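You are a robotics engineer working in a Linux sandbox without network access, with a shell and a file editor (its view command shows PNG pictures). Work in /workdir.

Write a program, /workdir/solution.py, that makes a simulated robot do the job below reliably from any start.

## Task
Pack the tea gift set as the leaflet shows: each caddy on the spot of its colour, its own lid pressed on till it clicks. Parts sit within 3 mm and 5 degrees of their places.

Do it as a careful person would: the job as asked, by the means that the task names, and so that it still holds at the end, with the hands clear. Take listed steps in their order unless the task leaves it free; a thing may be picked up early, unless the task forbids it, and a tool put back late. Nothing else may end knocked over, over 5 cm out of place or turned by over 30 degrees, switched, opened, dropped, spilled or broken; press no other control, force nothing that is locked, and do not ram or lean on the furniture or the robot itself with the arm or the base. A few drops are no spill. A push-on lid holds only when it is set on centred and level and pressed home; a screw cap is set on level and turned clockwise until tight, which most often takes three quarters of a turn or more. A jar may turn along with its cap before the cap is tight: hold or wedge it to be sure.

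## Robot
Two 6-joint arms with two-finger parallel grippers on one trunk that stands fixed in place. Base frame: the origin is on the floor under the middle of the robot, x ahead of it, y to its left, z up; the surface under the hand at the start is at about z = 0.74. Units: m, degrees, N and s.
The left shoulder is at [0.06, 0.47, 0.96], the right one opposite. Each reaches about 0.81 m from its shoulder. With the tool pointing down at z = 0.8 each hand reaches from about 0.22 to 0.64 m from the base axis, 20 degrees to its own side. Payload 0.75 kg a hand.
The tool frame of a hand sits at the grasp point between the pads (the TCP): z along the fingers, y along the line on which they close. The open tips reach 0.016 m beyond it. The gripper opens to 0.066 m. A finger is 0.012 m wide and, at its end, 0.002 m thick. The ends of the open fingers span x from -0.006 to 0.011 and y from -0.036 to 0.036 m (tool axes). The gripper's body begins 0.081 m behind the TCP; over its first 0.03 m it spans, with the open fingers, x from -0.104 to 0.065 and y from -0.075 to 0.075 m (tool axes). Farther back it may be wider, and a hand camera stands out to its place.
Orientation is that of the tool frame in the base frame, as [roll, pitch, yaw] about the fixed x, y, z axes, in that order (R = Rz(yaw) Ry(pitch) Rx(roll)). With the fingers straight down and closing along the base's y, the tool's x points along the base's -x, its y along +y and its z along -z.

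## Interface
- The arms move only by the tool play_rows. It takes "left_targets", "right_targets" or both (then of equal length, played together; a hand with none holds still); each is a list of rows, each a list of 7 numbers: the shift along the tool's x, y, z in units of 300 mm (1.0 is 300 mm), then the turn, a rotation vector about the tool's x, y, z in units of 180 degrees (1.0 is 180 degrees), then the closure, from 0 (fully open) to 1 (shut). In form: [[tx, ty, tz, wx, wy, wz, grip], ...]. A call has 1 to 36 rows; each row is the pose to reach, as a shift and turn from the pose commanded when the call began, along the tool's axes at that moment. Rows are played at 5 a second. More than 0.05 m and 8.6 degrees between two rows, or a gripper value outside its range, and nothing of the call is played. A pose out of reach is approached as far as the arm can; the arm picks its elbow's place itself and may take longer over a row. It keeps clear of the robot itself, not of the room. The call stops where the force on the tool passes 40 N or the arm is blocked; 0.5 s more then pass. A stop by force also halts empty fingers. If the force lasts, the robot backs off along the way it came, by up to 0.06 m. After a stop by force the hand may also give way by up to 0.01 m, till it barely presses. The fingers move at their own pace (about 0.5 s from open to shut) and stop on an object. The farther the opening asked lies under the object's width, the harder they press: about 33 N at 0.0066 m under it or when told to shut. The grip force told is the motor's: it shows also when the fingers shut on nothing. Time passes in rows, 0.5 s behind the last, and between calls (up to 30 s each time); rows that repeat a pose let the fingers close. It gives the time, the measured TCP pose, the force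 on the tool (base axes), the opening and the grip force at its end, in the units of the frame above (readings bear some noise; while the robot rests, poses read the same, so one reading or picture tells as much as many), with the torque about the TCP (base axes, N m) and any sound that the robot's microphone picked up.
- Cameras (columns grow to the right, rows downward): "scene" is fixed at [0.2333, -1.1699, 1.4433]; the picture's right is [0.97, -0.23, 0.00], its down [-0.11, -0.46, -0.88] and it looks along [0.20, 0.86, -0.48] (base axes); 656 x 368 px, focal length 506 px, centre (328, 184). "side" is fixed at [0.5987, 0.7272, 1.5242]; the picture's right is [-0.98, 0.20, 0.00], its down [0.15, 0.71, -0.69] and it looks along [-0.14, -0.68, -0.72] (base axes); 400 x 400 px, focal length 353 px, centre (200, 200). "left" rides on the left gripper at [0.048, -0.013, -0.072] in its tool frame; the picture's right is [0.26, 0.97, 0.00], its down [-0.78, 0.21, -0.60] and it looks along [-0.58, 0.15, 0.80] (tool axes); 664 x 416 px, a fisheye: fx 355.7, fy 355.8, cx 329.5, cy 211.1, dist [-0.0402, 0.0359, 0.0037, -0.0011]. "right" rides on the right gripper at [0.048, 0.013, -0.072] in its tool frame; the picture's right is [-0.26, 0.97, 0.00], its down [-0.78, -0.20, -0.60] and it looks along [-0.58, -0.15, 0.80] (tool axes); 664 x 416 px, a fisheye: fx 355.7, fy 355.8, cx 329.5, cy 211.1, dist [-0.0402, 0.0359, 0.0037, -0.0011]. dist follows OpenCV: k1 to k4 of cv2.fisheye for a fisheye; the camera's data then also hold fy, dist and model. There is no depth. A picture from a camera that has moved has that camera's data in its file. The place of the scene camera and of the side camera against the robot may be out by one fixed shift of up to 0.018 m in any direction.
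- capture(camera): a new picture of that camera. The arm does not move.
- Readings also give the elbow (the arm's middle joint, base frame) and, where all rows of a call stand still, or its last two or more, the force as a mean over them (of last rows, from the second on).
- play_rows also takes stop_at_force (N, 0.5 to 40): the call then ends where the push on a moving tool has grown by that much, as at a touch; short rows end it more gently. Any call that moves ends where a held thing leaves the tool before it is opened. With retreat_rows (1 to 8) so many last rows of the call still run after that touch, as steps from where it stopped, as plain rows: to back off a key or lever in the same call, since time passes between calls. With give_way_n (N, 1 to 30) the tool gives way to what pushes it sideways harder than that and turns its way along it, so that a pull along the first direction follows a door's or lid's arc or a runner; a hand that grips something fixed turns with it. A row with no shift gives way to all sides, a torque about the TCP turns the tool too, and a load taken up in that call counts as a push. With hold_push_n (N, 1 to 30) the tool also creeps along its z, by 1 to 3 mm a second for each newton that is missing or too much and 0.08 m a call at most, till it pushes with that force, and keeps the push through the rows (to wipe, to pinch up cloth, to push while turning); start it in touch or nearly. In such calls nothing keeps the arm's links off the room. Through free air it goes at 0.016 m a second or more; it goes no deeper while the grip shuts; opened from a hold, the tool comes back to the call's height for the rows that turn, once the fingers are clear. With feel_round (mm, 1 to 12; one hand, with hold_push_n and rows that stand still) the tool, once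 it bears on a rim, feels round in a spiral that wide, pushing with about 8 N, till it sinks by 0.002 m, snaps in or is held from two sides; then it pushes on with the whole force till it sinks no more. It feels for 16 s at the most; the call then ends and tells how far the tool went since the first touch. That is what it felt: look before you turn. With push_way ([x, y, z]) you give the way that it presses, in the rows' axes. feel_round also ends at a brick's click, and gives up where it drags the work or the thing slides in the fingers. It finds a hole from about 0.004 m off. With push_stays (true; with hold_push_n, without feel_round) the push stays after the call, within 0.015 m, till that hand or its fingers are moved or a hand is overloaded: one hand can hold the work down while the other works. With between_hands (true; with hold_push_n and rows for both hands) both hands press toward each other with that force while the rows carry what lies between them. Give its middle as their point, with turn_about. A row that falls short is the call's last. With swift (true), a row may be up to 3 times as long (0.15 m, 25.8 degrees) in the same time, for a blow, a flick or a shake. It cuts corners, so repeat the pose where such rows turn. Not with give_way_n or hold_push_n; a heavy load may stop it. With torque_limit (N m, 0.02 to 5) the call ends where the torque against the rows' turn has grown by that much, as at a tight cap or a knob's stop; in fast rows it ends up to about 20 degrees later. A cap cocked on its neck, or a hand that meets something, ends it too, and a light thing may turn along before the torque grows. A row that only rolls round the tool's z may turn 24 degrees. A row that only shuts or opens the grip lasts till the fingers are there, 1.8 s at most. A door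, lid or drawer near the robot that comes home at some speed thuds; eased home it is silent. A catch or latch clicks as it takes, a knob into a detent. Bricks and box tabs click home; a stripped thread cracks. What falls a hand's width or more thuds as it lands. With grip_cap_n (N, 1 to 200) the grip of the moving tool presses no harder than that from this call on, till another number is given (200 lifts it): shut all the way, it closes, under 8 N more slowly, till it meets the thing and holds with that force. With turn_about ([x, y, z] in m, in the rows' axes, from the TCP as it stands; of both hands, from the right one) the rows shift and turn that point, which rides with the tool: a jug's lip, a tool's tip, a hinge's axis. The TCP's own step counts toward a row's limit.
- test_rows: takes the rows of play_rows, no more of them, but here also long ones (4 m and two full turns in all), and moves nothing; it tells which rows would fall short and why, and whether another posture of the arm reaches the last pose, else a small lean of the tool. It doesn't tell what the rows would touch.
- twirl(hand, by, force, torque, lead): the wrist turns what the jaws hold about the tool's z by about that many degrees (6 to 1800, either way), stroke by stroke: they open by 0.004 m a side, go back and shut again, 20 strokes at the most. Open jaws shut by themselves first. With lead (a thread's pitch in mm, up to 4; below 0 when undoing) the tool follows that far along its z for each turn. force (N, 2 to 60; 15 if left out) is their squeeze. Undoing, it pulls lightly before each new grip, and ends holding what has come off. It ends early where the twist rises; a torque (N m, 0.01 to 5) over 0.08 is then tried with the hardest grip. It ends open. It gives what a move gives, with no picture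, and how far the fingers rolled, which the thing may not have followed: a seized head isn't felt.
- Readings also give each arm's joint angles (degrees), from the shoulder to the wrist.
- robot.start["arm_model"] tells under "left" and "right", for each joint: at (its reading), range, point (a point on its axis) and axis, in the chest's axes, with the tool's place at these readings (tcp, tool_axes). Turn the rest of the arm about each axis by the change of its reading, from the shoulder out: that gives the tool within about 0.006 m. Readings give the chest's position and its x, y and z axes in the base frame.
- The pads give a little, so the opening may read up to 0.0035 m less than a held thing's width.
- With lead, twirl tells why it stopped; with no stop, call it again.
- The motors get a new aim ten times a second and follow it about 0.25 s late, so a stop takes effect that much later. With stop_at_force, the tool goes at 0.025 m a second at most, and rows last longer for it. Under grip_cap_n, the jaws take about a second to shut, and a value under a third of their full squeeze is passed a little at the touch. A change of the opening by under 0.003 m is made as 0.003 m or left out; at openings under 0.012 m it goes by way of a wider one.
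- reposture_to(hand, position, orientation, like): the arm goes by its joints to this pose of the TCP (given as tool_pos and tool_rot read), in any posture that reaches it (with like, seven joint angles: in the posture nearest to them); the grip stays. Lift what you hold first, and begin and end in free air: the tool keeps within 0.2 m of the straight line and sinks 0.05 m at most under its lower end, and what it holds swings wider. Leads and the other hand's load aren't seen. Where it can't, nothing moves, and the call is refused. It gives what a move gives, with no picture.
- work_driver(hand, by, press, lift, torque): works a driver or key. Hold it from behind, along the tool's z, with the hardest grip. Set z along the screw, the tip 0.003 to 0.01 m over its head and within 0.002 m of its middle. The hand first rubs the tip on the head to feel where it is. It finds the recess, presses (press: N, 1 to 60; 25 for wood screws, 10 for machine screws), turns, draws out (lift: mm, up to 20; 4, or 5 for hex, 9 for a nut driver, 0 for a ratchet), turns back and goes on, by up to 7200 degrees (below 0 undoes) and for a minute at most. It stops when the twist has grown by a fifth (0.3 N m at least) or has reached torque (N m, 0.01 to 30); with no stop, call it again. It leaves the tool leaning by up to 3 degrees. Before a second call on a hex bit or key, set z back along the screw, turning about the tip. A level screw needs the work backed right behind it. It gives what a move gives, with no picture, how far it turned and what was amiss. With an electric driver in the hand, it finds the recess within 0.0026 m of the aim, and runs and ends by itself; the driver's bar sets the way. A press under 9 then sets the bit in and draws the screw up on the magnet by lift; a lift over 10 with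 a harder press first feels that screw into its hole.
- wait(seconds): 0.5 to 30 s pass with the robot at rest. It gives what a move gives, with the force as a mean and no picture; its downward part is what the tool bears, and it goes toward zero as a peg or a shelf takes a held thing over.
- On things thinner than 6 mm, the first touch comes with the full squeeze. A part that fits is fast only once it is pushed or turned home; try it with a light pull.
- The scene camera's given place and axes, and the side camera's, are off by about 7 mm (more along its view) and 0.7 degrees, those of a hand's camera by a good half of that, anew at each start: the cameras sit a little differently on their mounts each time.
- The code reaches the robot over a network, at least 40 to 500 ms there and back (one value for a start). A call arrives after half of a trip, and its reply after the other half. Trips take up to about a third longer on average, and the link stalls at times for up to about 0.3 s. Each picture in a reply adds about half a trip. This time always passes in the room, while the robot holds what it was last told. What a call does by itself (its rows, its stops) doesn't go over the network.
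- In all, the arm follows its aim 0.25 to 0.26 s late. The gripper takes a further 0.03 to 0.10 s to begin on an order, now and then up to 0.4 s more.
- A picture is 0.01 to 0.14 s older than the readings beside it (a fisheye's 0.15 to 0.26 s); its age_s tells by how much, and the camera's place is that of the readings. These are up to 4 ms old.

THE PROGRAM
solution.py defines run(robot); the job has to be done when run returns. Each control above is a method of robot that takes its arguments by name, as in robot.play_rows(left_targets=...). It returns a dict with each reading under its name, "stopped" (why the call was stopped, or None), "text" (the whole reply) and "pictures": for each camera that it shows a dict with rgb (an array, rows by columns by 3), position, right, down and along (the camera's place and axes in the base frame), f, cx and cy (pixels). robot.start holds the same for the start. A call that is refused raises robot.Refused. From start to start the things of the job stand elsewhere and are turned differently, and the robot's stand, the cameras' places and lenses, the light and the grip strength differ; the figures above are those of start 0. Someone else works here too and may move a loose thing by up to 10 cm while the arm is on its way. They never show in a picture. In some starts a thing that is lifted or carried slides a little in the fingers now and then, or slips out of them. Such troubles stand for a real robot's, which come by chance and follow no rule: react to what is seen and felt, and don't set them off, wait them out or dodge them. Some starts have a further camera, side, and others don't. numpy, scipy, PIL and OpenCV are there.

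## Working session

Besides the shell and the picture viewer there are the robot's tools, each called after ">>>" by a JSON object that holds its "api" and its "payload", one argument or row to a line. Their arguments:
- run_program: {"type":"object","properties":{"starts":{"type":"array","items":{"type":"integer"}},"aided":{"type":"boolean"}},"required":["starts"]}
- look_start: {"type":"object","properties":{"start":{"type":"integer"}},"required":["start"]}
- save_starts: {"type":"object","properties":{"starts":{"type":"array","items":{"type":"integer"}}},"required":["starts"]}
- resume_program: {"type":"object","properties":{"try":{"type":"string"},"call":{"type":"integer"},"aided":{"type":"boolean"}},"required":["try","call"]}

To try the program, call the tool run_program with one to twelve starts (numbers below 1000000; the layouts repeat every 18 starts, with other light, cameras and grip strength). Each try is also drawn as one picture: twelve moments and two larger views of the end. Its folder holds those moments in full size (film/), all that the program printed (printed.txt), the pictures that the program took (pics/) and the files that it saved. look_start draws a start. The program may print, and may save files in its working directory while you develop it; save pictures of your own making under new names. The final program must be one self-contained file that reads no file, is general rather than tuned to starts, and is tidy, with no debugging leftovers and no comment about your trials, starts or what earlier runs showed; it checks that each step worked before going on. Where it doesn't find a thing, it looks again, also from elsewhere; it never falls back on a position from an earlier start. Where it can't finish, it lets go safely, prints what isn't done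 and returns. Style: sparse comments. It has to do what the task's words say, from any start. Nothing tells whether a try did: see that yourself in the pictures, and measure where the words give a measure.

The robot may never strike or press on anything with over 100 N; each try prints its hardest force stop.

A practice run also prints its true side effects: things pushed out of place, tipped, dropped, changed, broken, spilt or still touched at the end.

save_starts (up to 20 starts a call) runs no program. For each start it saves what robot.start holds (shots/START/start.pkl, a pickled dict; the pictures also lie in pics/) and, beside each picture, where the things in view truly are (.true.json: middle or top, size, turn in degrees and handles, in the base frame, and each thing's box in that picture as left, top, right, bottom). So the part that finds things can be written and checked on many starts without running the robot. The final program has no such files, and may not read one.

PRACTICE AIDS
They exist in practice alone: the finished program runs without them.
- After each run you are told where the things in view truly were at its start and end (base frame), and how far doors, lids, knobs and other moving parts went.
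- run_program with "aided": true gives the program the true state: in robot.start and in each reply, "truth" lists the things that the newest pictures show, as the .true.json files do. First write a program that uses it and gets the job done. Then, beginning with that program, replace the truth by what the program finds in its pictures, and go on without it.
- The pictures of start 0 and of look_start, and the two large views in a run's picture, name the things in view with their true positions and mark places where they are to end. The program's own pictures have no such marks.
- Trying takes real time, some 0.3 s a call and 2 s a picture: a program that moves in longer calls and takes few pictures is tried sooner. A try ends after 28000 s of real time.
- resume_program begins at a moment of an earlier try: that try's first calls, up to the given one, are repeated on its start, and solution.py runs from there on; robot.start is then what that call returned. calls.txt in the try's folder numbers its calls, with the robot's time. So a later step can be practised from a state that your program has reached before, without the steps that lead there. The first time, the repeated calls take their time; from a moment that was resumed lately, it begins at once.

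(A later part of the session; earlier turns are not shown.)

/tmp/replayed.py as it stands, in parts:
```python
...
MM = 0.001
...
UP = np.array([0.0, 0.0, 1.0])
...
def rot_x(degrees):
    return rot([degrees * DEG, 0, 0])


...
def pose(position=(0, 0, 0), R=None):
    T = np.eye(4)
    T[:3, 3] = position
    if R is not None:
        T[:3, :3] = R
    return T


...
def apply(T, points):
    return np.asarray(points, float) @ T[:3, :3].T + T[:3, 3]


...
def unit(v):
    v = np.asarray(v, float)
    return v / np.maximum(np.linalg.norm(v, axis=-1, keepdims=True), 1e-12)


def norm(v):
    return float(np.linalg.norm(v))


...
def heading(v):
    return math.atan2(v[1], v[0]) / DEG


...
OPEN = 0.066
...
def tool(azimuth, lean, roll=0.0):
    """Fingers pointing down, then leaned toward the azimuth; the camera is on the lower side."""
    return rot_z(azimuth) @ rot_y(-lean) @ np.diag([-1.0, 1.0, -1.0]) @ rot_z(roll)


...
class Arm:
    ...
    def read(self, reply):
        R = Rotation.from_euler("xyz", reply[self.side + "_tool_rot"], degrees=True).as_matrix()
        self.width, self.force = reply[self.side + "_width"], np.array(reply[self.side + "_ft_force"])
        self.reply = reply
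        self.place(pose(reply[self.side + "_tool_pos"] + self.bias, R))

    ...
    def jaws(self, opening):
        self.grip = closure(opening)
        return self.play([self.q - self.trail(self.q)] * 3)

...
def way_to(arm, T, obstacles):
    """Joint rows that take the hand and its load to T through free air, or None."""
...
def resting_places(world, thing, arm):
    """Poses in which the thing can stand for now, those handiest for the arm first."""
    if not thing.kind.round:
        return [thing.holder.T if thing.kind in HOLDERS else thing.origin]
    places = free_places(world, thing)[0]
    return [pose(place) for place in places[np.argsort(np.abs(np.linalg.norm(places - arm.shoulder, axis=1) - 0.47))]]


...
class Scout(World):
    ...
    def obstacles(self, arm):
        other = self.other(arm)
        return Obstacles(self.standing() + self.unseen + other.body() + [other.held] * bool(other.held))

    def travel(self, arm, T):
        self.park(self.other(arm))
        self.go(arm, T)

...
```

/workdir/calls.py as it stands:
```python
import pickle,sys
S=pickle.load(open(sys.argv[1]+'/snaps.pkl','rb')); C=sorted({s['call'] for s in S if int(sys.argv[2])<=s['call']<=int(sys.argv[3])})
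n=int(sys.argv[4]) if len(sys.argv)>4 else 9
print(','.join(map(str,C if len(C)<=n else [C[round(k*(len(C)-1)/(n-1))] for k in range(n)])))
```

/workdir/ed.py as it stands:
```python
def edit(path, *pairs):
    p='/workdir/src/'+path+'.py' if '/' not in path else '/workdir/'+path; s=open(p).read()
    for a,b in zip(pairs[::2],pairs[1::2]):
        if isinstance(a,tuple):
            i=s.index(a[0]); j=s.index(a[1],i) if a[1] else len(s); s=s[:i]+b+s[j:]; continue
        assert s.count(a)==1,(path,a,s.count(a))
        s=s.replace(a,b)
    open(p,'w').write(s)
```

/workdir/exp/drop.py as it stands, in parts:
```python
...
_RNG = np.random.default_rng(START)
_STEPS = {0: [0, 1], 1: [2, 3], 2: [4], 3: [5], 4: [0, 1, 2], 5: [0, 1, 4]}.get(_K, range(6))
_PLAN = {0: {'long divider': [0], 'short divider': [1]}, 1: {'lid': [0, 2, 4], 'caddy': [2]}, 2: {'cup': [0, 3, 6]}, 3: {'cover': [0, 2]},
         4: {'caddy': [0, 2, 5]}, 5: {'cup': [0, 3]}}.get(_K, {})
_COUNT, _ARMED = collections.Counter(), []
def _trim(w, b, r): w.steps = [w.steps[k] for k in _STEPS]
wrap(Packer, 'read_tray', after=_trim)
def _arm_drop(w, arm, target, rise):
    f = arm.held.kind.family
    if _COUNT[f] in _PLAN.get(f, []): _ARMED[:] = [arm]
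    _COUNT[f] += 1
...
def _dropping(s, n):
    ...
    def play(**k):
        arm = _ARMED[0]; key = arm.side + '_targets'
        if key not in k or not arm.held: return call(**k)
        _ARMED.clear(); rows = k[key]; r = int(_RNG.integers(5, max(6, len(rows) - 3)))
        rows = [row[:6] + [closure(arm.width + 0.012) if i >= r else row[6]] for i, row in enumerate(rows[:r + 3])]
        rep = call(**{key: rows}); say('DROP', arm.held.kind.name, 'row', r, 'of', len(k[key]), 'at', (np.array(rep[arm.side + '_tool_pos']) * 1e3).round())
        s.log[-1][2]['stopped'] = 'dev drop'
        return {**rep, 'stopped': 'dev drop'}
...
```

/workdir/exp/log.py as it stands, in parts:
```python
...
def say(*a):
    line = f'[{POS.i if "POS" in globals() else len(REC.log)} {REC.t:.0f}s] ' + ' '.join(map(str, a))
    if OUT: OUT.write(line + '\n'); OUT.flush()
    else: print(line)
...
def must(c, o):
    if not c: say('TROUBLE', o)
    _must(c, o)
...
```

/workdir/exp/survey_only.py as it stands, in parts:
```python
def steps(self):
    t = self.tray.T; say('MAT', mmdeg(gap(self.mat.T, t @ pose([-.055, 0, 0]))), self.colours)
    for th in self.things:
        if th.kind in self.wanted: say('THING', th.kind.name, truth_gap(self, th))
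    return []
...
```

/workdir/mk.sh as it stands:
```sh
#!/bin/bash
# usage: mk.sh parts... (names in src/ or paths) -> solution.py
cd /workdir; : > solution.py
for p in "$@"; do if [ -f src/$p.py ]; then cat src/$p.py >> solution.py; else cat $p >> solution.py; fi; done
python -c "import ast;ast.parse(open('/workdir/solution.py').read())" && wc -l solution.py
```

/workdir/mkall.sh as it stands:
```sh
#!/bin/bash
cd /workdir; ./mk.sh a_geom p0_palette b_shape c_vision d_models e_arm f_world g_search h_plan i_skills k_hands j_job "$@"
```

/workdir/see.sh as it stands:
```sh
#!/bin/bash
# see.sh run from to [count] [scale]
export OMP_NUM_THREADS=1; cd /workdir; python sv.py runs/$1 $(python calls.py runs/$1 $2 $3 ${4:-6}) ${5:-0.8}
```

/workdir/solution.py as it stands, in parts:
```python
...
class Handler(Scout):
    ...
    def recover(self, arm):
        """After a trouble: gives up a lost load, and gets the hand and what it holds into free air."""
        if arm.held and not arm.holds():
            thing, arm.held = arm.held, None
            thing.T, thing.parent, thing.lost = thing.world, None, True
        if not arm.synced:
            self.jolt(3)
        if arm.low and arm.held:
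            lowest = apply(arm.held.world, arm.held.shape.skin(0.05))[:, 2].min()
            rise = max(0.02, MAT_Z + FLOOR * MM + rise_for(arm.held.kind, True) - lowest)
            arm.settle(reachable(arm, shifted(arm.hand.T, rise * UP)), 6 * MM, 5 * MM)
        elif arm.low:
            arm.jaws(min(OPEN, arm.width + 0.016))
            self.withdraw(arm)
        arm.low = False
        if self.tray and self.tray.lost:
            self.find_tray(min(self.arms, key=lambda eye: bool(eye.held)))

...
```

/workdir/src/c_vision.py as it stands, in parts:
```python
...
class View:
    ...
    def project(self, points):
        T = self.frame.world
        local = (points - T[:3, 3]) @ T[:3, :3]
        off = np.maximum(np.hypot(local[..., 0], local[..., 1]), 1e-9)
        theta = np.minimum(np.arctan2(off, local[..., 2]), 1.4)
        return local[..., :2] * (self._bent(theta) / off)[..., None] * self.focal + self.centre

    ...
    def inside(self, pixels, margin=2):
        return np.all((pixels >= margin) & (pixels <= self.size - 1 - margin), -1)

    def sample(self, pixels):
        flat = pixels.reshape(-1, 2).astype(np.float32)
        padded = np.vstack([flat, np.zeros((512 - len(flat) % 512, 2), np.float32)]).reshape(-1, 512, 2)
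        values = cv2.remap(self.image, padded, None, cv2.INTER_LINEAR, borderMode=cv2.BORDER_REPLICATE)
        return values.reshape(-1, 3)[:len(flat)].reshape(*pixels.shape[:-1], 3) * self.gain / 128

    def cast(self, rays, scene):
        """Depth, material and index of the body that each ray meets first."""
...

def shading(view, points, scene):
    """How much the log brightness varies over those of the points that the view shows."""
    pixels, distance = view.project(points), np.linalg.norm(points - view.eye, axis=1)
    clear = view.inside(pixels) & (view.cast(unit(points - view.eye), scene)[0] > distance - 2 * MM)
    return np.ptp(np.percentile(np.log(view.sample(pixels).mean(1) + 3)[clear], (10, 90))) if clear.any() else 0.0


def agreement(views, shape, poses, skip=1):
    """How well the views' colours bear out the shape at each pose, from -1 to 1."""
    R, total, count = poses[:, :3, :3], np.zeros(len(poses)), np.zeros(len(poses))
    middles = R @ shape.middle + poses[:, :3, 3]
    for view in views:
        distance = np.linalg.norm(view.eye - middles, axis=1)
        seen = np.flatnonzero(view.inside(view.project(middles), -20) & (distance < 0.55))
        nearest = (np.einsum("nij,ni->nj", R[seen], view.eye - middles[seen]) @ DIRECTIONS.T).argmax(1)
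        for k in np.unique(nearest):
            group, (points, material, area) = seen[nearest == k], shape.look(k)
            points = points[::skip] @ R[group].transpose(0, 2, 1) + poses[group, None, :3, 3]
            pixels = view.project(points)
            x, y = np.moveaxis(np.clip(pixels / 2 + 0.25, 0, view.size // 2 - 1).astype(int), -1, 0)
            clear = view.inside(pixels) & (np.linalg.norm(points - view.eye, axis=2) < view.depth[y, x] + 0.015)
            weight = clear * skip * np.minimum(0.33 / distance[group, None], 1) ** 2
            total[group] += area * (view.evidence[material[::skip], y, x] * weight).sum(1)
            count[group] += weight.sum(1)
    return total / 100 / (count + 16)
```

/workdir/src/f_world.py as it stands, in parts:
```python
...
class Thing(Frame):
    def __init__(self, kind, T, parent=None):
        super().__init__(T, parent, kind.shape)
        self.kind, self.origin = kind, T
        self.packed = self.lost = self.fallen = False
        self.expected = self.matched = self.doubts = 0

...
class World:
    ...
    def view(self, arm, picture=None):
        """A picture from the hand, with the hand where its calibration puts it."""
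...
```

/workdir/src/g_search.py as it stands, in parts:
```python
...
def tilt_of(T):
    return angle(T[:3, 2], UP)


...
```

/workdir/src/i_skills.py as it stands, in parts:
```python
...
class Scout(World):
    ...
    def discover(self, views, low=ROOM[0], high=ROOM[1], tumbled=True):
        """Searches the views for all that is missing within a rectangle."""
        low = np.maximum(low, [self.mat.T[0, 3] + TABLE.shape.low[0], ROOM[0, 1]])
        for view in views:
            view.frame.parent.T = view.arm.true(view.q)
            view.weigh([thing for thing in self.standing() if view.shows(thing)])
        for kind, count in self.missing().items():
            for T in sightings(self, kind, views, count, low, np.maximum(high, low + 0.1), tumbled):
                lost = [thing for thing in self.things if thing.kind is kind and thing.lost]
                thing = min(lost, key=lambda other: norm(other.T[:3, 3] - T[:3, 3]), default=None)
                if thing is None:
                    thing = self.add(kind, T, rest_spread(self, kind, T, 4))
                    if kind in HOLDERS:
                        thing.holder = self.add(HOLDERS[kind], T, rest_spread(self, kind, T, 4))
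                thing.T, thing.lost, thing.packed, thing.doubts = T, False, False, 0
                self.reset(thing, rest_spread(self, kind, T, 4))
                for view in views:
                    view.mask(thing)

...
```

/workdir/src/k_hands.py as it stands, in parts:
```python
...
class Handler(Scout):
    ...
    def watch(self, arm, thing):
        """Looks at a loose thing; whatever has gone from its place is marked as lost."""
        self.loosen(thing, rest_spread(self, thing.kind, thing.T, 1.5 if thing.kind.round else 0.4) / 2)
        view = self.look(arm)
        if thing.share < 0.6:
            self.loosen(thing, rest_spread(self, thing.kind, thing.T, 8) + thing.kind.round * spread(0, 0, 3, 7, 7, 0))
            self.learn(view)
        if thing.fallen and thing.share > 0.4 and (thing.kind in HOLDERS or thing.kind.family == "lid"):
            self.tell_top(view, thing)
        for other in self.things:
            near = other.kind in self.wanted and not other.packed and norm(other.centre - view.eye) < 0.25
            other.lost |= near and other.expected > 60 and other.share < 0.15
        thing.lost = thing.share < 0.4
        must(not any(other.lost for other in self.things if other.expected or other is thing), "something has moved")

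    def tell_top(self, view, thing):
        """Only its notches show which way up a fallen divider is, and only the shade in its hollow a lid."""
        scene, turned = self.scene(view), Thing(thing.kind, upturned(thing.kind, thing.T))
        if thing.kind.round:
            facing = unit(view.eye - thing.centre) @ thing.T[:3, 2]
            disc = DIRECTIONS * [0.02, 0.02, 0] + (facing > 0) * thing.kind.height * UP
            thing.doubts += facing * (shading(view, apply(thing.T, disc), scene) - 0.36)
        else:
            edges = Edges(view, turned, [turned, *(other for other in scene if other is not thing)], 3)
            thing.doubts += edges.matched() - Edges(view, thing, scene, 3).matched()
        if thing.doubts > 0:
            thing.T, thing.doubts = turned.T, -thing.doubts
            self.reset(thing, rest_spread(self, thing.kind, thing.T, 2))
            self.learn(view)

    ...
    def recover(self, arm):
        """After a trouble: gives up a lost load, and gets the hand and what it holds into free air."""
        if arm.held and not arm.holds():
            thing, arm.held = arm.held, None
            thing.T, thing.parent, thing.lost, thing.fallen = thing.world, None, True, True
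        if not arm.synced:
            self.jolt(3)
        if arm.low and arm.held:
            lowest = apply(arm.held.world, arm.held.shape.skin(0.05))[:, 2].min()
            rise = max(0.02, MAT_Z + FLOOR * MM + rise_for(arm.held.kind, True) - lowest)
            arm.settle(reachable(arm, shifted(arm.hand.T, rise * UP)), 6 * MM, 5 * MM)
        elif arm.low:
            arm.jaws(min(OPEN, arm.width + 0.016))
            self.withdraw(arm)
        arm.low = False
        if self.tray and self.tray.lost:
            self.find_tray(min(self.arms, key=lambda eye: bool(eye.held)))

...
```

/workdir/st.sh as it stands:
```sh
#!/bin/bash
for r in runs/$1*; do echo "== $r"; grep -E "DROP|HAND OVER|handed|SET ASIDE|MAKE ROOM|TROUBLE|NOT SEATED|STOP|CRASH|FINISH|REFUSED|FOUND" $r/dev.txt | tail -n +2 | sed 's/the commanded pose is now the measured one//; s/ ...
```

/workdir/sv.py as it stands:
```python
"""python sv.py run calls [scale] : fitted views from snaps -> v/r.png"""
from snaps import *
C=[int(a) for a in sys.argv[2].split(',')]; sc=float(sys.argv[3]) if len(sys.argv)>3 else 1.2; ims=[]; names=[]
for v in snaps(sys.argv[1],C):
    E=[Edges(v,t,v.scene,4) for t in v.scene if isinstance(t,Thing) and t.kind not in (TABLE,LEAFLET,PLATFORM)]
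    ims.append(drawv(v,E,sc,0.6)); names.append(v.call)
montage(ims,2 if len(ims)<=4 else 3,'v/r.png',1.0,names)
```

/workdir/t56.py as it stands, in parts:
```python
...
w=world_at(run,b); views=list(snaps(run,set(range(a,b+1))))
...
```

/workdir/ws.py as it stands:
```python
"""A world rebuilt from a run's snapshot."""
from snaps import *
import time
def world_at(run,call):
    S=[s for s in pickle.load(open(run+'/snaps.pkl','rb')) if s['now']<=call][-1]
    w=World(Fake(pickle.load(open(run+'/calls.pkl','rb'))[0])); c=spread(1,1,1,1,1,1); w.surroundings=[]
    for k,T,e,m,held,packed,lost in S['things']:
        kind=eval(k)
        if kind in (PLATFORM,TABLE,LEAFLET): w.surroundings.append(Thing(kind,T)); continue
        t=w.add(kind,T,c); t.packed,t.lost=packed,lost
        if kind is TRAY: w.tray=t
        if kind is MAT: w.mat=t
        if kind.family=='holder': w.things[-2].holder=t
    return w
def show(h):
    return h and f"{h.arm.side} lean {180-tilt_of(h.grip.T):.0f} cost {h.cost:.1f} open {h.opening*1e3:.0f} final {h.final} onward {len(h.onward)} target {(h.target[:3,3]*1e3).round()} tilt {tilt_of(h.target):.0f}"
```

```bash
cd /workdir && export OMP_NUM_THREADS=1; python - <<'EOF'
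from ed import edit
edit('k_hands', "thing.T, thing.parent, thing.lost, thing.fallen = thing.world, None, True, True", "thing.T, thing.parent, thing.lost = thing.world, None, True",
 "facing * (shading(view, apply(thing.T, disc), scene) - 0.36)", "facing * hollowness(view, apply(thing.T, disc), scene)",
 "if thing.fallen and", "if thing.strayed and")
edit('f_world', "self.fallen", "self.strayed")
edit('i_skills', "thing.T, thing.lost, thing.packed, thing.doubts = T, False, False, 0", "thing.T, thing.strayed, thing.lost, thing.packed, thing.doubts = T, thing.lost, False, False, 0")
edit('c_vision', ('def shading(', 'def agreement('), '''def hollowness(view, points, scene):
    """Above zero where the brightness at the points varies more than it does on a flat face."""
    pixels, distance = view.project(points), np.linalg.norm(points - view.eye, axis=1)
    clear = view.inside(pixels) & (view.cast(unit(points - view.eye), scene)[0] > distance - 2 * MM)
    brightness = np.log(view.sample(pixels).mean(1) + 3)[clear]
    return clear.mean() * min(np.ptp(np.percentile(brightness, (10, 90))) - 0.36, 0.3) if clear.any() else 0.0


''')
edit('./exp/drop.py', "_STEPS = {0: [0, 1], 1: [2, 3], 2: [4], 3: [5], 4: [0, 1, 2], 5: [0, 1, 4]}", "_STEPS = {0: [0], 1: [2, 3], 2: [4], 3: [5], 4: [0, 1, 2], 5: [0, 1, 4], 6: [0, 1], 7: [2, 3]}",
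 "{0: {'long divider': [0], 'short divider': [1]},", "{0: {'long divider': [0]}, 6: {'short divider': [0, 2]}, 7: {'lid': [0]},",
 "def _trim(w, b, r): w.steps = [w.steps[k] for k in _STEPS]", "def _trim(w, b, r):\n    w.steps = [w.steps[k] for k in _STEPS]\n    if _K == 7: w.steps = [s[1:2] for s in w.steps]",
 "r = int(_RNG.integers(5, max(6, len(rows) - 3)))", "r = int(_RNG.integers(5, max(6, min(20, len(rows) - 3))))",
 "def _arm_drop(w, arm, target, rise):\n", "def _flip(w, arm):\n    lid = arm.held; up = pose(lid.kind.height * UP, rot_x(180))\n\n\ndef _arm_drop(w, arm, target, rise):\n")
EOF
python - <<'EOF'
import re
s=open('/workdir/exp/drop.py').read()
s=s.replace("def _flip(w, arm):\n    lid = arm.held; up = pose(lid.kind.height * UP, rot_x(180))\n\n\n","")
open('/workdir/exp/drop.py','w').write(s)
EOF
for a in "900 57 63" "902 57 63" "906 59 65"; do set -- $a; python t56.py runs/024_start$1 $2 $3 LONG; done;  ./mkall.sh exp/log.py exp/drop.py; grep -n -B1 -A3 "lid" runs/024_start919/calls.txt | head -5; sed -n '308,312p' runs/024_start919/calls.txt | cut -c1-200
```

```text
runs/024_start900 3 11s [(array([532., -31., 776.]), 86, 68)] truth {((0.529, -0.035, 0.776), 86, 67.0)}
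   6 81 right lean 90 cost 0.0 open 48 final True onward 34 target [543. -16. 757.] tilt 0 3s
runs/024_start902 3 15s [(array([533., -25., 789.]), 7, 87)] truth {((0.532, -0.026, 0.789), 7, 87.0)}
   88 83 right lean 28 cost 0.8 open 19 final True onward 0 target [542. -19. 757.] tilt 0 1s
runs/024_start906 3 13s [(array([ 536., -164.,  792.]), 9, 70)] truth {((0.532, -0.166, 0.792), 9, 70.0)}
   98 88 right lean 0 cost 0.4 open 19 final True onward 0 target [ 543. -118.  757.] tilt 0 0s
2486 solution.py
308 692.3 s play_rows
309 692.4 s capture
310 697.6 s play_rows
311 698.5 s reposture_to
312 704.2 s play_rows
```

```bash
cd /workdir && export OMP_NUM_THREADS=1; python - <<'EOF'
from ed import edit
edit('./exp/drop.py', "6: [0, 1], 7: [2, 3]}", "6: [0, 1], 7: [2, 3], 8: [4]}", "7: {'lid': [0]},", "",
 "if _K == 7: w.steps", "if _K in (7, 8): w.steps",
 "    if _COUNT[f] in _PLAN", '''    if _FLIP and f == _FLIP[0]:
        _FLIP.clear()
        for p in resting_places(w, arm.held, arm)[:30]:
            for roll in (160, -160):
                T = pose(p[:3, 3] + 0.1 * UP, tool(heading(p[:3, 3] - arm.shoulder), 65, roll))
                if way_to(arm, T, w.obstacles(arm)):
                    w.travel(arm, T); say('DROP flipped', tilt_of(arm.held.world)); arm.jaws(OPEN); arm.jaws(OPEN); must(False, 'dev drop')
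    if _COUNT[f] in _PLAN''', "def _trim(", '''_FLIP = {7: ['lid'], 8: ['cup']}.get(_K, [])
_grips = grips_for
def grips_for(kind, tumbled=False):
    G = _grips(kind, tumbled)
    for g in G:
        if _FLIP and kind.family == _FLIP[0]: g.cost = abs(180 - tilt_of(g.T) - 47) / 10 + 3 * (g.T[0, 2] < 0)
    return G
def _trim(''')
EOF
./mkall.sh exp/log.py exp/drop.py
```

```text
2500 solution.py
```

>>> {"api": "run_program", "payload": {
  "starts": [900,902,905,906,1008,1010,1026,1028,1044],
  "aided": true
}}

```text
start 900: the program ran to its end; ended at 259 s after 93 calls; force stops 0; side effects: none; picture: runs/025_start900/film.png
truly, at the start (base frame, m): long divider middle [0.485, -0.22, 0.765], turned 0.0 degrees; short divider middle [0.33, -0.02, 0.765], turned -90.0 degrees; short divider middle [0.37, -0.02, 0.765], turned -90.0 degrees; short divider middle [0.41, -0.02, 0.765], turned -90.0 degrees; green tea caddy middle [0.518, 0.427, 0.778], turned -141.0 degrees; tea cup middle [0.639, 0.237, 0.773], turned 40.0 degrees; blue tea caddy middle [0.525, 0.28, 0.778], turned -90.0 degrees; tea cup middle [0.525, 0.195, 0.773], turned -90.0 degrees; orange tea caddy middle [0.619, 0.445, 0.775], turned 30.0 degrees; tea cup middle [0.431, 0.208, 0.773], turned 61.0 degrees; black tea caddy middle [0.423, 0.378, 0.778], turned -74.0 degrees; tea cup middle [0.31, 0.414, 0.773], turned 24.0 degrees; case cover middle [0.487, -0.41, 0.803], turned -1.0 degrees; green caddy lid middle [0.597, 0.329, 0.756], turned 73.0 degrees; blue caddy lid middle [0.325, 0.342, 0.756], turned -85.0 degrees; orange caddy lid middle [0.355, 0.186, 0.756], turned -81.0 degrees
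truly, at the end (base frame, m): long divider middle [0.54, -0.02, 0.773], turned 90.0 degrees; short divider middle [0.33, -0.02, 0.765], turned -90.0 degrees; short divider middle [0.37, -0.02, 0.765], turned -90.0 degrees; short divider middle [0.41, -0.02, 0.765], turned -90.0 degrees; green tea caddy middle [0.518, 0.427, 0.778], turned -141.0 degrees; tea cup middle [0.639, 0.237, 0.773], turned 40.0 degrees; blue tea caddy middle [0.525, 0.28, 0.778], turned -90.0 degrees; tea cup middle [0.525, 0.195, 0.773], turned -90.0 degrees; orange tea caddy middle [0.619, 0.445, 0.775], turned 30.0 degrees; tea cup middle [0.431, 0.208, 0.773], turned 61.0 degrees; black tea caddy middle [0.423, 0.378, 0.778], turned -74.0 degrees; tea cup middle [0.31, 0.414, 0.773], turned 24.0 degrees; case cover middle [0.487, -0.41, 0.803], turned -1.0 degrees; green caddy lid middle [0.597, 0.329, 0.756], turned 73.0 degrees; blue caddy lid middle [0.325, 0.342, 0.756], turned -85.0 degrees; orange caddy lid middle [0.355, 0.186, 0.756], turned -81.0 degrees

start 902: the program ran to its end; ended at 249 s after 90 calls; force stops 0; side effects: none; picture: runs/025_start902/film.png
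truly, at the start (base frame, m): long divider middle [0.485, -0.22, 0.765], turned 0.0 degrees; short divider middle [0.33, -0.02, 0.765], turned -90.0 degrees; short divider middle [0.37, -0.02, 0.765], turned -90.0 degrees; short divider middle [0.41, -0.02, 0.765], turned -90.0 degrees; green tea caddy middle [0.605, 0.28, 0.778], turned -90.0 degrees; tea cup middle [0.589, 0.176, 0.773], turned -80.0 degrees; blue tea caddy middle [0.525, 0.28, 0.778], turned -90.0 degrees; tea cup middle [0.373, 0.449, 0.764], turned 15.0 degrees; orange tea caddy middle [0.388, 0.29, 0.778], turned 0.0 degrees; tea cup middle [0.362, 0.373, 0.773], turned 165.0 degrees; black tea caddy middle [0.361, 0.122, 0.778], turned 43.0 degrees; tea cup middle [0.349, 0.215, 0.773], turned -141.0 degrees; case cover middle [0.474, -0.38, 0.803], turned -15.0 degrees; green caddy lid middle [0.643, 0.436, 0.754], turned 112.0 degrees; blue caddy lid middle [0.517, 0.396, 0.756], turned 52.0 degrees; orange caddy lid middle [0.445, 0.365, 0.756], turned 90.0 degrees
truly, at the end (base frame, m): long divider middle [0.54, -0.02, 0.773], turned 90.0 degrees; short divider middle [0.33, -0.02, 0.765], turned -90.0 degrees; short divider middle [0.37, -0.02, 0.765], turned -90.0 degrees; short divider middle [0.41, -0.02, 0.765], turned -90.0 degrees; green tea caddy middle [0.605, 0.28, 0.778], turned -90.0 degrees; tea cup middle [0.589, 0.176, 0.773], turned -80.0 degrees; blue tea caddy middle [0.525, 0.28, 0.778], turned -90.0 degrees; tea cup middle [0.373, 0.45, 0.764], turned 15.0 degrees; orange tea caddy middle [0.388, 0.29, 0.778], turned 0.0 degrees; tea cup middle [0.362, 0.373, 0.773], turned 165.0 degrees; black tea caddy middle [0.361, 0.122, 0.778], turned 42.0 degrees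; tea cup middle [0.349, 0.215, 0.773], turned -141.0 degrees; case cover middle [0.474, -0.38, 0.803], turned -15.0 degrees; green caddy lid middle [0.643, 0.436, 0.754], turned 112.0 degrees; blue caddy lid middle [0.517, 0.396, 0.756], turned 51.0 degrees; orange caddy lid middle [0.445, 0.365, 0.756], turned 90.0 degrees

start 905: the program ran to its end; ended at 313 s after 113 calls; force stops 0; side effects: none; picture: runs/025_start905/film.png
truly, at the start (base frame, m): long divider middle [0.485, -0.22, 0.765], turned 0.0 degrees; short divider middle [0.33, -0.02, 0.765], turned -90.0 degrees; short divider middle [0.37, -0.02, 0.765], turned -90.0 degrees; short divider middle [0.41, -0.02, 0.765], turned -90.0 degrees; green tea caddy middle [0.615, 0.31, 0.778], turned -131.0 degrees; tea cup middle [0.638, 0.199, 0.773], turned 134.0 degrees; blue tea caddy middle [0.346, 0.369, 0.778], turned 169.0 degrees; tea cup middle [0.478, 0.186, 0.773], turned -76.0 degrees; orange tea caddy middle [0.445, 0.28, 0.778], turned -90.0 degrees; tea cup middle [0.394, 0.105, 0.773], turned -23.0 degrees; black tea caddy middle [0.414, 0.453, 0.773], turned -55.0 degrees; tea cup middle [0.349, 0.249, 0.773], turned 43.0 degrees; case cover middle [0.509, -0.43, 0.803], turned 77.0 degrees; green caddy lid middle [0.622, 0.435, 0.755], turned -96.0 degrees; blue caddy lid middle [0.509, 0.425, 0.756], turned 95.0 degrees; orange caddy lid middle [0.309, 0.144, 0.756], turned -59.0 degrees
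truly, at the end (base frame, m): long divider middle [0.539, -0.019, 0.773], turned -90.0 degrees; short divider middle [0.33, -0.02, 0.765], turned -90.0 degrees; short divider middle [0.37, -0.02, 0.765], turned -90.0 degrees; short divider middle [0.41, -0.02, 0.765], turned -90.0 degrees; green tea caddy middle [0.615, 0.31, 0.778], turned -132.0 degrees; tea cup middle [0.638, 0.199, 0.773], turned 134.0 degrees; blue tea caddy middle [0.346, 0.369, 0.778], turned 169.0 degrees; tea cup middle [0.478, 0.186, 0.773], turned -76.0 degrees; orange tea caddy middle [0.445, 0.28, 0.778], turned -90.0 degrees; tea cup middle [0.394, 0.105, 0.773], turned -23.0 degrees; black tea caddy middle [0.414, 0.453, 0.773], turned -55.0 degrees; tea cup middle [0.349, 0.249, 0.773], turned 43.0 degrees; case cover middle [0.509, -0.43, 0.803], turned 77.0 degrees; green caddy lid middle [0.622, 0.435, 0.755], turned -96.0 degrees; blue caddy lid middle [0.509, 0.425, 0.756], turned 95.0 degrees; orange caddy lid middle [0.309, 0.144, 0.756], turned -59.0 degrees

start 906: the program ran to its end; ended at 258 s after 90 calls; force stops 0; side effects: none; picture: runs/025_start906/film.png
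truly, at the start (base frame, m): long divider middle [0.485, -0.32, 0.765], turned 0.0 degrees; short divider middle [0.33, -0.12, 0.765], turned -90.0 degrees; short divider middle [0.37, -0.12, 0.765], turned -90.0 degrees; short divider middle [0.41, -0.12, 0.765], turned -90.0 degrees; green tea caddy middle [0.531, 0.121, 0.778], turned 15.0 degrees; tea cup middle [0.634, 0.095, 0.773], turned 38.0 degrees; blue tea caddy middle [0.528, 0.345, 0.775], turned 176.0 degrees; tea cup middle [0.618, 0.35, 0.765], turned -116.0 degrees; orange tea caddy middle [0.405, -0.011, 0.778], turned -6.0 degrees; tea cup middle [0.445, 0.095, 0.773], turned -90.0 degrees; black tea caddy middle [0.335, 0.124, 0.778], turned 39.0 degrees; tea cup middle [0.333, 0.051, 0.773], turned -4.0 degrees; case cover middle [0.45, -0.524, 0.803], turned 33.0 degrees; green caddy lid middle [0.661, 0.19, 0.756], turned 169.0 degrees; blue caddy lid middle [0.349, 0.214, 0.756], turned 155.0 degrees; orange caddy lid middle [0.49, 0.198, 0.756], turned 160.0 degrees
truly, at the end (base frame, m): long divider middle [0.539, -0.121, 0.773], turned 90.0 degrees; short divider middle [0.33, -0.12, 0.765], turned -90.0 degrees; short divider middle [0.37, -0.12, 0.765], turned -90.0 degrees; short divider middle [0.41, -0.12, 0.765], turned -90.0 degrees; green tea caddy middle [0.531, 0.121, 0.778], turned 15.0 degrees; tea cup middle [0.634, 0.095, 0.773], turned 38.0 degrees; blue tea caddy middle [0.528, 0.345, 0.775], turned 176.0 degrees; tea cup middle [0.618, 0.35, 0.765], turned -116.0 degrees; orange tea caddy middle [0.405, -0.011, 0.778], turned -6.0 degrees; tea cup middle [0.445, 0.095, 0.773], turned -90.0 degrees; black tea caddy middle [0.335, 0.124, 0.778], turned 39.0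 degrees; tea cup middle [0.333, 0.051, 0.773], turned -4.0 degrees; case cover middle [0.45, -0.524, 0.803], turned 33.0 degrees; green caddy lid middle [0.661, 0.19, 0.756], turned 169.0 degrees; blue caddy lid middle [0.349, 0.214, 0.756], turned 155.0 degrees; orange caddy lid middle [0.49, 0.198, 0.756], turned 160.0 degrees

start 1008: the program ran to its end; ended at 554 s after 214 calls; force stops 0; side effects: none; picture: runs/025_start1008/film.png
truly, at the start (base frame, m): long divider middle [0.485, -0.22, 0.765], turned 0.0 degrees; short divider middle [0.33, -0.02, 0.765], turned -90.0 degrees; short divider middle [0.37, -0.02, 0.765], turned -90.0 degrees; short divider middle [0.41, -0.02, 0.765], turned -90.0 degrees; green tea caddy middle [0.518, 0.427, 0.778], turned -141.0 degrees; tea cup middle [0.639, 0.237, 0.773], turned 40.0 degrees; blue tea caddy middle [0.525, 0.28, 0.778], turned -90.0 degrees; tea cup middle [0.525, 0.195, 0.773], turned -90.0 degrees; orange tea caddy middle [0.619, 0.444, 0.775], turned 30.0 degrees; tea cup middle [0.431, 0.208, 0.773], turned 61.0 degrees; black tea caddy middle [0.423, 0.378, 0.778], turned -74.0 degrees; tea cup middle [0.31, 0.414, 0.773], turned 24.0 degrees; case cover middle [0.487, -0.41, 0.803], turned -1.0 degrees; green caddy lid middle [0.597, 0.329, 0.756], turned 73.0 degrees; blue caddy lid middle [0.325, 0.342, 0.756], turned -86.0 degrees; orange caddy lid middle [0.355, 0.186, 0.756], turned -81.0 degrees
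truly, at the end (base frame, m): long divider middle [0.538, -0.022, 0.773], turned 90.0 degrees; short divider middle [0.537, -0.088, 0.773], turned -180.0 degrees; short divider middle [0.537, 0.045, 0.773], turned 0.0 degrees; short divider middle [0.537, -0.021, 0.773], turned 0.0 degrees; green tea caddy middle [0.518, 0.427, 0.778], turned -141.0 degrees; tea cup middle [0.639, 0.237, 0.773], turned 40.0 degrees; blue tea caddy middle [0.525, 0.28, 0.778], turned -90.0 degrees; tea cup middle [0.525, 0.195, 0.773], turned -90.0 degrees; orange tea caddy middle [0.619, 0.445, 0.775], turned 30.0 degrees; tea cup middle [0.431, 0.208, 0.773], turned 61.0 degrees; black tea caddy middle [0.423, 0.378, 0.778], turned -74.0 degrees; tea cup middle [0.31, 0.414, 0.773], turned 24.0 degrees; case cover middle [0.487, -0.41, 0.803], turned -1.0 degrees; green caddy lid middle [0.597, 0.329, 0.756], turned 73.0 degrees; blue caddy lid middle [0.325, 0.342, 0.756], turned -85.0 degrees; orange caddy lid middle [0.355, 0.186, 0.756], turned -81.0 degrees

start 1010: the program ran to its end; ended at 529 s after 198 calls; force stops 0; side effects: none; picture: runs/025_start1010/film.png
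truly, at the start (base frame, m): long divider middle [0.485, -0.22, 0.765], turned 0.0 degrees; short divider middle [0.33, -0.02, 0.765], turned -90.0 degrees; short divider middle [0.37, -0.02, 0.765], turned -90.0 degrees; short divider middle [0.41, -0.02, 0.765], turned -90.0 degrees; green tea caddy middle [0.605, 0.28, 0.778], turned -90.0 degrees; tea cup middle [0.589, 0.176, 0.773], turned -80.0 degrees; blue tea caddy middle [0.525, 0.28, 0.778], turned -90.0 degrees; tea cup middle [0.373, 0.449, 0.764], turned 15.0 degrees; orange tea caddy middle [0.388, 0.29, 0.778], turned 0.0 degrees; tea cup middle [0.362, 0.373, 0.773], turned 165.0 degrees; black tea caddy middle [0.361, 0.122, 0.778], turned 43.0 degrees; tea cup middle [0.349, 0.215, 0.773], turned -141.0 degrees; case cover middle [0.474, -0.38, 0.803], turned -15.0 degrees; green caddy lid middle [0.643, 0.436, 0.754], turned 112.0 degrees; blue caddy lid middle [0.517, 0.396, 0.756], turned 52.0 degrees; orange caddy lid middle [0.445, 0.365, 0.756], turned 90.0 degrees
truly, at the end (base frame, m): long divider middle [0.539, -0.02, 0.773], turned 90.0 degrees; short divider middle [0.539, -0.086, 0.773], turned 180.0 degrees; short divider middle [0.539, 0.046, 0.773], turned 0.0 degrees; short divider middle [0.539, -0.021, 0.773], turned 180.0 degrees; green tea caddy middle [0.605, 0.28, 0.778], turned -90.0 degrees; tea cup middle [0.589, 0.176, 0.773], turned -80.0 degrees; blue tea caddy middle [0.525, 0.28, 0.778], turned -90.0 degrees; tea cup middle [0.373, 0.45, 0.764], turned 15.0 degrees; orange tea caddy middle [0.388, 0.29, 0.778], turned 0.0 degrees; tea cup middle [0.362, 0.373, 0.773], turned 165.0 degrees; black tea caddy middle [0.361, 0.122, 0.778], turned 42.0 degrees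; tea cup middle [0.349, 0.215, 0.773], turned -141.0 degrees; case cover middle [0.474, -0.38, 0.803], turned -15.0 degrees; green caddy lid middle [0.643, 0.436, 0.754], turned 112.0 degrees; blue caddy lid middle [0.517, 0.396, 0.756], turned 51.0 degrees; orange caddy lid middle [0.445, 0.365, 0.756], turned 90.0 degrees

start 1026: the program ran to its end; ended at 219 s after 93 calls; force stops 0; side effects: none; picture: runs/025_start1026/film.png
truly, at the start (base frame, m): long divider middle [0.485, -0.22, 0.765], turned 0.0 degrees; short divider middle [0.33, -0.02, 0.765], turned -90.0 degrees; short divider middle [0.37, -0.02, 0.765], turned -90.0 degrees; short divider middle [0.41, -0.02, 0.765], turned -90.0 degrees; green tea caddy middle [0.518, 0.427, 0.778], turned -141.0 degrees; tea cup middle [0.639, 0.237, 0.773], turned 40.0 degrees; blue tea caddy middle [0.525, 0.28, 0.778], turned -90.0 degrees; tea cup middle [0.525, 0.195, 0.773], turned -90.0 degrees; orange tea caddy middle [0.619, 0.444, 0.775], turned 30.0 degrees; tea cup middle [0.431, 0.208, 0.773], turned 61.0 degrees; black tea caddy middle [0.423, 0.378, 0.778], turned -74.0 degrees; tea cup middle [0.31, 0.414, 0.773], turned 24.0 degrees; case cover middle [0.487, -0.41, 0.803], turned -1.0 degrees; green caddy lid middle [0.597, 0.329, 0.756], turned 73.0 degrees; blue caddy lid middle [0.325, 0.342, 0.756], turned -86.0 degrees; orange caddy lid middle [0.355, 0.186, 0.756], turned -81.0 degrees
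truly, at the end (base frame, m): long divider middle [0.485, -0.22, 0.765], turned 0.0 degrees; short divider middle [0.33, -0.02, 0.765], turned -90.0 degrees; short divider middle [0.37, -0.02, 0.765], turned -90.0 degrees; short divider middle [0.41, -0.02, 0.765], turned -90.0 degrees; green tea caddy middle [0.518, 0.427, 0.778], turned -141.0 degrees; tea cup middle [0.639, 0.237, 0.773], turned 40.0 degrees; blue tea caddy middle [0.573, 0.014, 0.786], turned -149.0 degrees; tea cup middle [0.525, 0.195, 0.773], turned -90.0 degrees; orange tea caddy middle [0.619, 0.444, 0.775], turned 30.0 degrees; tea cup middle [0.431, 0.208, 0.773], turned 61.0 degrees; black tea caddy middle [0.423, 0.378, 0.778], turned -74.0 degrees; tea cup middle [0.31, 0.414, 0.773], turned 24.0 degrees; case cover middle [0.487, -0.41, 0.803], turned -1.0 degrees; green caddy lid middle [0.597, 0.329, 0.756], turned 73.0 degrees; blue caddy lid middle [0.573, 0.014, 0.812], turned -174.0 degrees; orange caddy lid middle [0.355, 0.186, 0.756], turned -81.0 degrees

start 1028: the program ran to its end; ended at 221 s after 94 calls; force stops 0; side effects: none; picture: runs/025_start1028/film.png
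truly, at the start (base frame, m): long divider middle [0.485, -0.22, 0.765], turned 0.0 degrees; short divider middle [0.33, -0.02, 0.765], turned -90.0 degrees; short divider middle [0.37, -0.02, 0.765], turned -90.0 degrees; short divider middle [0.41, -0.02, 0.765], turned -90.0 degrees; green tea caddy middle [0.605, 0.28, 0.778], turned -90.0 degrees; tea cup middle [0.589, 0.176, 0.773], turned -80.0 degrees; blue tea caddy middle [0.525, 0.28, 0.778], turned -90.0 degrees; tea cup middle [0.373, 0.449, 0.764], turned 15.0 degrees; orange tea caddy middle [0.388, 0.29, 0.778], turned 0.0 degrees; tea cup middle [0.362, 0.373, 0.773], turned 165.0 degrees; black tea caddy middle [0.361, 0.122, 0.778], turned 43.0 degrees; tea cup middle [0.349, 0.215, 0.773], turned -141.0 degrees; case cover middle [0.474, -0.38, 0.803], turned -15.0 degrees; green caddy lid middle [0.643, 0.436, 0.754], turned 112.0 degrees; blue caddy lid middle [0.517, 0.396, 0.756], turned 52.0 degrees; orange caddy lid middle [0.445, 0.365, 0.756], turned 90.0 degrees
truly, at the end (base frame, m): long divider middle [0.485, -0.22, 0.765], turned 0.0 degrees; short divider middle [0.33, -0.02, 0.765], turned -90.0 degrees; short divider middle [0.37, -0.02, 0.765], turned -90.0 degrees; short divider middle [0.41, -0.02, 0.765], turned -90.0 degrees; green tea caddy middle [0.605, 0.28, 0.778], turned -90.0 degrees; tea cup middle [0.589, 0.176, 0.773], turned -80.0 degrees; blue tea caddy middle [0.572, 0.012, 0.786], turned 150.0 degrees; tea cup middle [0.373, 0.45, 0.764], turned 15.0 degrees; orange tea caddy middle [0.388, 0.29, 0.778], turned 0.0 degrees; tea cup middle [0.362, 0.373, 0.773], turned 165.0 degrees; black tea caddy middle [0.361, 0.122, 0.778], turned 43.0 degrees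; tea cup middle [0.349, 0.215, 0.773], turned -141.0 degrees; case cover middle [0.474, -0.38, 0.803], turned -15.0 degrees; green caddy lid middle [0.643, 0.436, 0.754], turned 112.0 degrees; blue caddy lid middle [0.572, 0.012, 0.812], turned -83.0 degrees; orange caddy lid middle [0.445, 0.365, 0.756], turned 90.0 degrees

start 1044: the program ran to its end; ended at 207 s after 77 calls; force stops 0; side effects: none; picture: runs/025_start1044/film.png
truly, at the start (base frame, m): long divider middle [0.485, -0.22, 0.765], turned 0.0 degrees; short divider middle [0.33, -0.02, 0.765], turned -90.0 degrees; short divider middle [0.37, -0.02, 0.765], turned -90.0 degrees; short divider middle [0.41, -0.02, 0.765], turned -90.0 degrees; green tea caddy middle [0.518, 0.427, 0.778], turned -141.0 degrees; tea cup middle [0.639, 0.237, 0.773], turned 40.0 degrees; blue tea caddy middle [0.525, 0.28, 0.778], turned -90.0 degrees; tea cup middle [0.525, 0.195, 0.773], turned -90.0 degrees; orange tea caddy middle [0.619, 0.444, 0.775], turned 30.0 degrees; tea cup middle [0.431, 0.208, 0.773], turned 61.0 degrees; black tea caddy middle [0.423, 0.378, 0.778], turned -74.0 degrees; tea cup middle [0.31, 0.414, 0.773], turned 24.0 degrees; case cover middle [0.487, -0.41, 0.803], turned -1.0 degrees; green caddy lid middle [0.597, 0.329, 0.756], turned 73.0 degrees; blue caddy lid middle [0.325, 0.342, 0.756], turned -86.0 degrees; orange caddy lid middle [0.355, 0.186, 0.756], turned -81.0 degrees
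truly, at the end (base frame, m): long divider middle [0.485, -0.22, 0.765], turned 0.0 degrees; short divider middle [0.33, -0.02, 0.765], turned -90.0 degrees; short divider middle [0.37, -0.02, 0.765], turned -90.0 degrees; short divider middle [0.41, -0.02, 0.765], turned -90.0 degrees; green tea caddy middle [0.518, 0.427, 0.778], turned -141.0 degrees; tea cup middle [0.639, 0.237, 0.773], turned 40.0 degrees; blue tea caddy middle [0.525, 0.28, 0.778], turned -90.0 degrees; tea cup middle [0.507, -0.052, 0.781], turned -162.0 degrees; orange tea caddy middle [0.619, 0.444, 0.775], turned 30.0 degrees; tea cup middle [0.431, 0.208, 0.773], turned 61.0 degrees; black tea caddy middle [0.423, 0.378, 0.778], turned -74.0 degrees; tea cup middle [0.31, 0.414, 0.773], turned 24.0 degrees; case cover middle [0.487, -0.41, 0.803], turned -1.0 degrees; green caddy lid middle [0.597, 0.329, 0.756], turned 73.0 degrees; blue caddy lid middle [0.325, 0.342, 0.756], turned -85.0 degrees; orange caddy lid middle [0.355, 0.186, 0.756], turned -81.0 degrees
```

```bash
cd /workdir; ./st.sh 025 100 40 | grep -v "arm was stopped"; grep -h "truth \[(" runs/025*/dev.txt | cut -c1-120
```

```text
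== runs/025_start1008
[83 219s] DROP short divider row 10 of 28 at [487. -21. 859.]
[97 266s] FOUND [('short di', 466, -2, 37)] missing [] 10s
[146 388s] DROP short divider row 7 of 32 at [419.  10. 905.]
[158 416s] FOUND [('short di', 387, -13, 8)] missing [] 8s
[212 541s] FINISH MB 619 unfilled [] failures 2 lag [[[-0.0, -0.2, 0.0, -0.0, -0.0, -0.1], [-0.0, 0.
== runs/025_start1010
[84 225s] DROP short divider row 15 of 26 at [498. -22. 875.]
[97 262s] FOUND [('short di', 528, -4, 0)] missing [] 10s
[131 354s] DROP short divider row 6 of 28 at [432.  11. 859.]
[143 384s] FOUND [('short di', 420, -20, 0)] missing [] 8s
[196 515s] FINISH MB 613 unfilled [] failures 2 lag [[[-0.0, -0.1, -0.1, 0.0, -0.1, -0.1], [0.0, 0.1
== runs/025_start1026
[92 213s] FINISH MB 613 unfilled [] failures 0 lag [[[-0.0, -0.0, -0.0, -0.1, -0.1, -0.2], [0.0, 0.1
== runs/025_start1028
[93 215s] FINISH MB 616 unfilled [] failures 0 lag [[[-0.0, 0.1, -0.1, -0.0, -0.0, -0.1], [-0.0, 0.1
== runs/025_start1044
[49 145s] TROUBLE something has moved
[55 161s] FOUND [('cup', 483, 164, 0)] missing [] 1s
[76 200s] FINISH MB 613 unfilled [] failures 1 lag [[[0.0, 0.0, -0.2, -0.1, -0.1, -0.1], [0.1, 0.1, 
== runs/025_start900
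[56 156s] DROP long divider row 13 of 32 at [ 527. -104.  905.]
[63 169s] FOUND [('long div', 541, -117, 0)] missing [] 15s
[91 244s] FINISH MB 610 unfilled [] failures 1 lag [[[-0.1, -0.2, -0.0, -0.0, -0.1, -0.0], [0.0, -0.
== runs/025_start902
[56 160s] DROP long divider row 16 of 30 at [524. -84. 920.]
[63 173s] FOUND [('long div', 545, -61, 0)] missing [] 14s
[88 235s] FINISH MB 616 unfilled [] failures 1 lag [[[-0.0, -0.2, 0.0, 0.0, -0.0, -0.0], [0.0, -0.0,
== runs/025_start905
[56 151s] DROP long divider row 13 of 31 at [ 513. -111.  910.]
[63 164s] FOUND [('long div', 536, -84, 91)] missing [] 17s
[73 206s] HAND OVER long divider
[85 240s]  handed over
[95 269s] TROUBLE the long divider doesn't go in
[111 300s] FINISH MB 613 unfilled [] failures 1 lag [[[-0.0, -0.3, 0.1, 0.1, -0.2, 0.0], [0.0, 0.1, 
== runs/025_start906
[56 154s] DROP long divider row 14 of 31 at [ 518. -215.  912.]
[63 170s] FOUND [('long div', 531, -217, 0)] missing [] 17s
[88 242s] FINISH MB 613 unfilled [] failures 1 lag [[[-0.0, -0.2, -0.0, 0.0, -0.0, -0.0], [0.1, 0.0,
[97 266s]  truth [('short div', 464, -5, 799, 37)]
[158 416s]  truth [('short div', 384, -14, 765, 8)]
[63 164s]  truth [('long divi', 527, -81, 790, 90)]
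```

```bash
cd /workdir && export OMP_NUM_THREADS=1; awk -F'[][ ]' '$2>=63' runs/025_start905/dev.txt | cut -c1-150 | grep -v -E "truth|FINISH"; ./see.sh 025_start905 65 95 9 0.8
```

```text
[63 164s] FOUND [('long div', 536, -84, 91)] missing [] 17s
[63 164s] PICK long divider right lean 90 x -36 cost 0.0 HANDOVER open 48 tilt 91 final at [536. -84. 791.] q [40. 56. 48. -0. 77. -2.]
[64 191s]  vantage right long divider True [ 509. -100.  876.]
[65 191s]  watch 155/182 moved [-0.2  0.1  0.2 -0.5 -0.3 -0. ] est-true [-0.3  0.3  0.8] tilt 91.2/90
[67 195s]  watch 180/200 moved [ 0.1 -0.2  0.5 -0.4 -0.3  0. ] est-true [-0.2  0.1  1.2] tilt 91.7/90
[69 198s]  watch 179/200 moved [ 0.1 -0.1 -0.2 -0.  -0.  -0. ] est-true [-0.2  0.   1. ] tilt 91.7/90
[70 201s]   settle 1 [ 0.5 -0.2] [ 0.1  0.  -0.1]
[71 203s]   press 2 [-0.3 -1.4 -4.2 -0.1  0.2 -0.1] F [-2.14, -2.34, 1.56] q [40. 56. 49. -1. 76. -2.]
[72 204s]   jaws 24 -> 30.9 28.2 [ 0.2  0.2  0.5 -0.1 -0.1  0. ]
[73 206s]  hold 179/200 moved [0. 0. 0. 0. 0. 0.] w 30.9 est-true [-0.8 -1.  -0.7] tilt 91.8/90
[73 206s] HAND OVER long divider
[75 223s]  vantage left long divider True [ 510.  169. 1021.]
[76 223s]  hold 113/115 moved [-0.5  0.   0.2 -1.2 -0.   0.1] w 30.9 est-true [0.7 1.6 1.5] tilt 64.6/64
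[78 230s]  hold 110/112 moved [-0.7 -1.1  1.2  0.1 -0.2 -0.1] w 30.9 est-true [0.3 1.2 0.8] tilt 64.7/65
[79 233s]   settle 1 [ 1.  -1.5] [ 0.2 -0.1  0.2]
[80 233s]  hold 113/115 moved [-0.1 -0.2  0.4 -0.  -0.  -0. ] w 30.9 est-true [0.3 1.2 0.4] tilt 64.7/65
[81 236s]   settle 1 [ 1.2 -0.5] [ 0.3 -0.1  0.1]
[82 237s]   jaws -5 -> 1.9 29.1 [-0.1 -0.2 -0.1 -0.1 -0.1 -0.1]
[83 238s]   jaws 47 -> 46.8 0.0 [-1.6 -0.4 -3.9 -0.3  0.3  0. ]
[85 240s]  hold 195/199 moved [ 0.8  1.1  1.3 -0.2  0.1 -0.6] w 1.9 est-true [ 0.1 -0.3  1.2] tilt 64.6/64
[85 240s]  handed over
[88 261s]  vantage right long divider True [446. -71. 899.]
[89 261s]  hold 181/182 moved [-0.4 -0.1  0.4  0.   0.2  0.1] w 1.9 est-true [-0.1  0.1 -0.7] tilt 0.3/0
[90 264s]   settle 1 [ 0.4 -0.1] [ 0.1 -0.  -0.1]
[91 264s]  hold 121/161 moved [ 0.2 -0.3  0.2  0.1  0.   0.1] w 1.9 est-true [ 0.3 -0.5 -0.4] tilt 0.1/0
[92 266s]   settle 1 [ 0.4 -0.3] [-0.2  0.2 -0.1]
[93 266s]  hold 118/119 moved [ 0.2 -0.2 -0.2 -0.  -0.   0.1] w 1.9 est-true [ 0.7  0.1 -0.4] tilt 0.2/0
[95 269s]  hold 170/176 moved [-1.  -0.3 -1.2  0.2 -0.9  0. ] w 1.9 est-true [-0.2 -0.5 -0.6] tilt 1.5/2
[95 269s] TROUBLE the long divider doesn't go in
[96 272s]   settle 1 [ 1.8 -2.3] [ 0.1  0.  -0.1]
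[99 284s]  vantage right long divider True [429. -67. 885.]
[100 284s]  hold 184/197 moved [-0.1 -0.  -0.1 -0.  -0.2  0. ] w 1.9 est-true [-0.3  0.4 -0.7] tilt 0.3/0
[101 287s]   settle 1 [0.6 0.4] [-0.1  0.3  0.1]
[102 287s]  hold 201/210 moved [ 0.4 -0.2 -0.1  0.1 -0.   0. ] w 1.9 est-true [ 0.6 -0.3 -0.8] tilt 0.3/0
[104 290s]  hold 164/187 moved [-0.2  0.1  0.3 -0.1  0.1  0. ] w 1.9 est-true [ 0.4  0.2 -0. ] tilt 0.5/0
[105 294s]   press 3 [-0.3 -0.1 -0.4  0.6 -0.2 -0.3] F [0.41, -0.98, 10.5] q [-31.  60.  45. -25.  67.  70.]
[106 294s]  hold 181/192 moved [-1.3  0.1 -1.1 -0.1 -0.8 -0. ] w 1.9 est-true [ 0.3 -0.3 -0.1] tilt 0.4/0
[107 296s]   rest [ 0.2 -0.2 -0.  -0.   0.2  0.1]
[108 298s]   jaws 20 -> 19.9 0.0 [-0.   0.1  0.1  0.  -0.  -0.1]
[111 300s]  released 197/207 off [-0.3  0.3 -0.1 -0.1  0.2 -0.2] est-true [ 0.8 -0.7 -0.3] tilt 0.2/0
[111 300s] SITS long divider [0.4 0.1 0.3] 197/207 est-true [ 0.7 -0.7 -0.2] tilt 0.1/0
```

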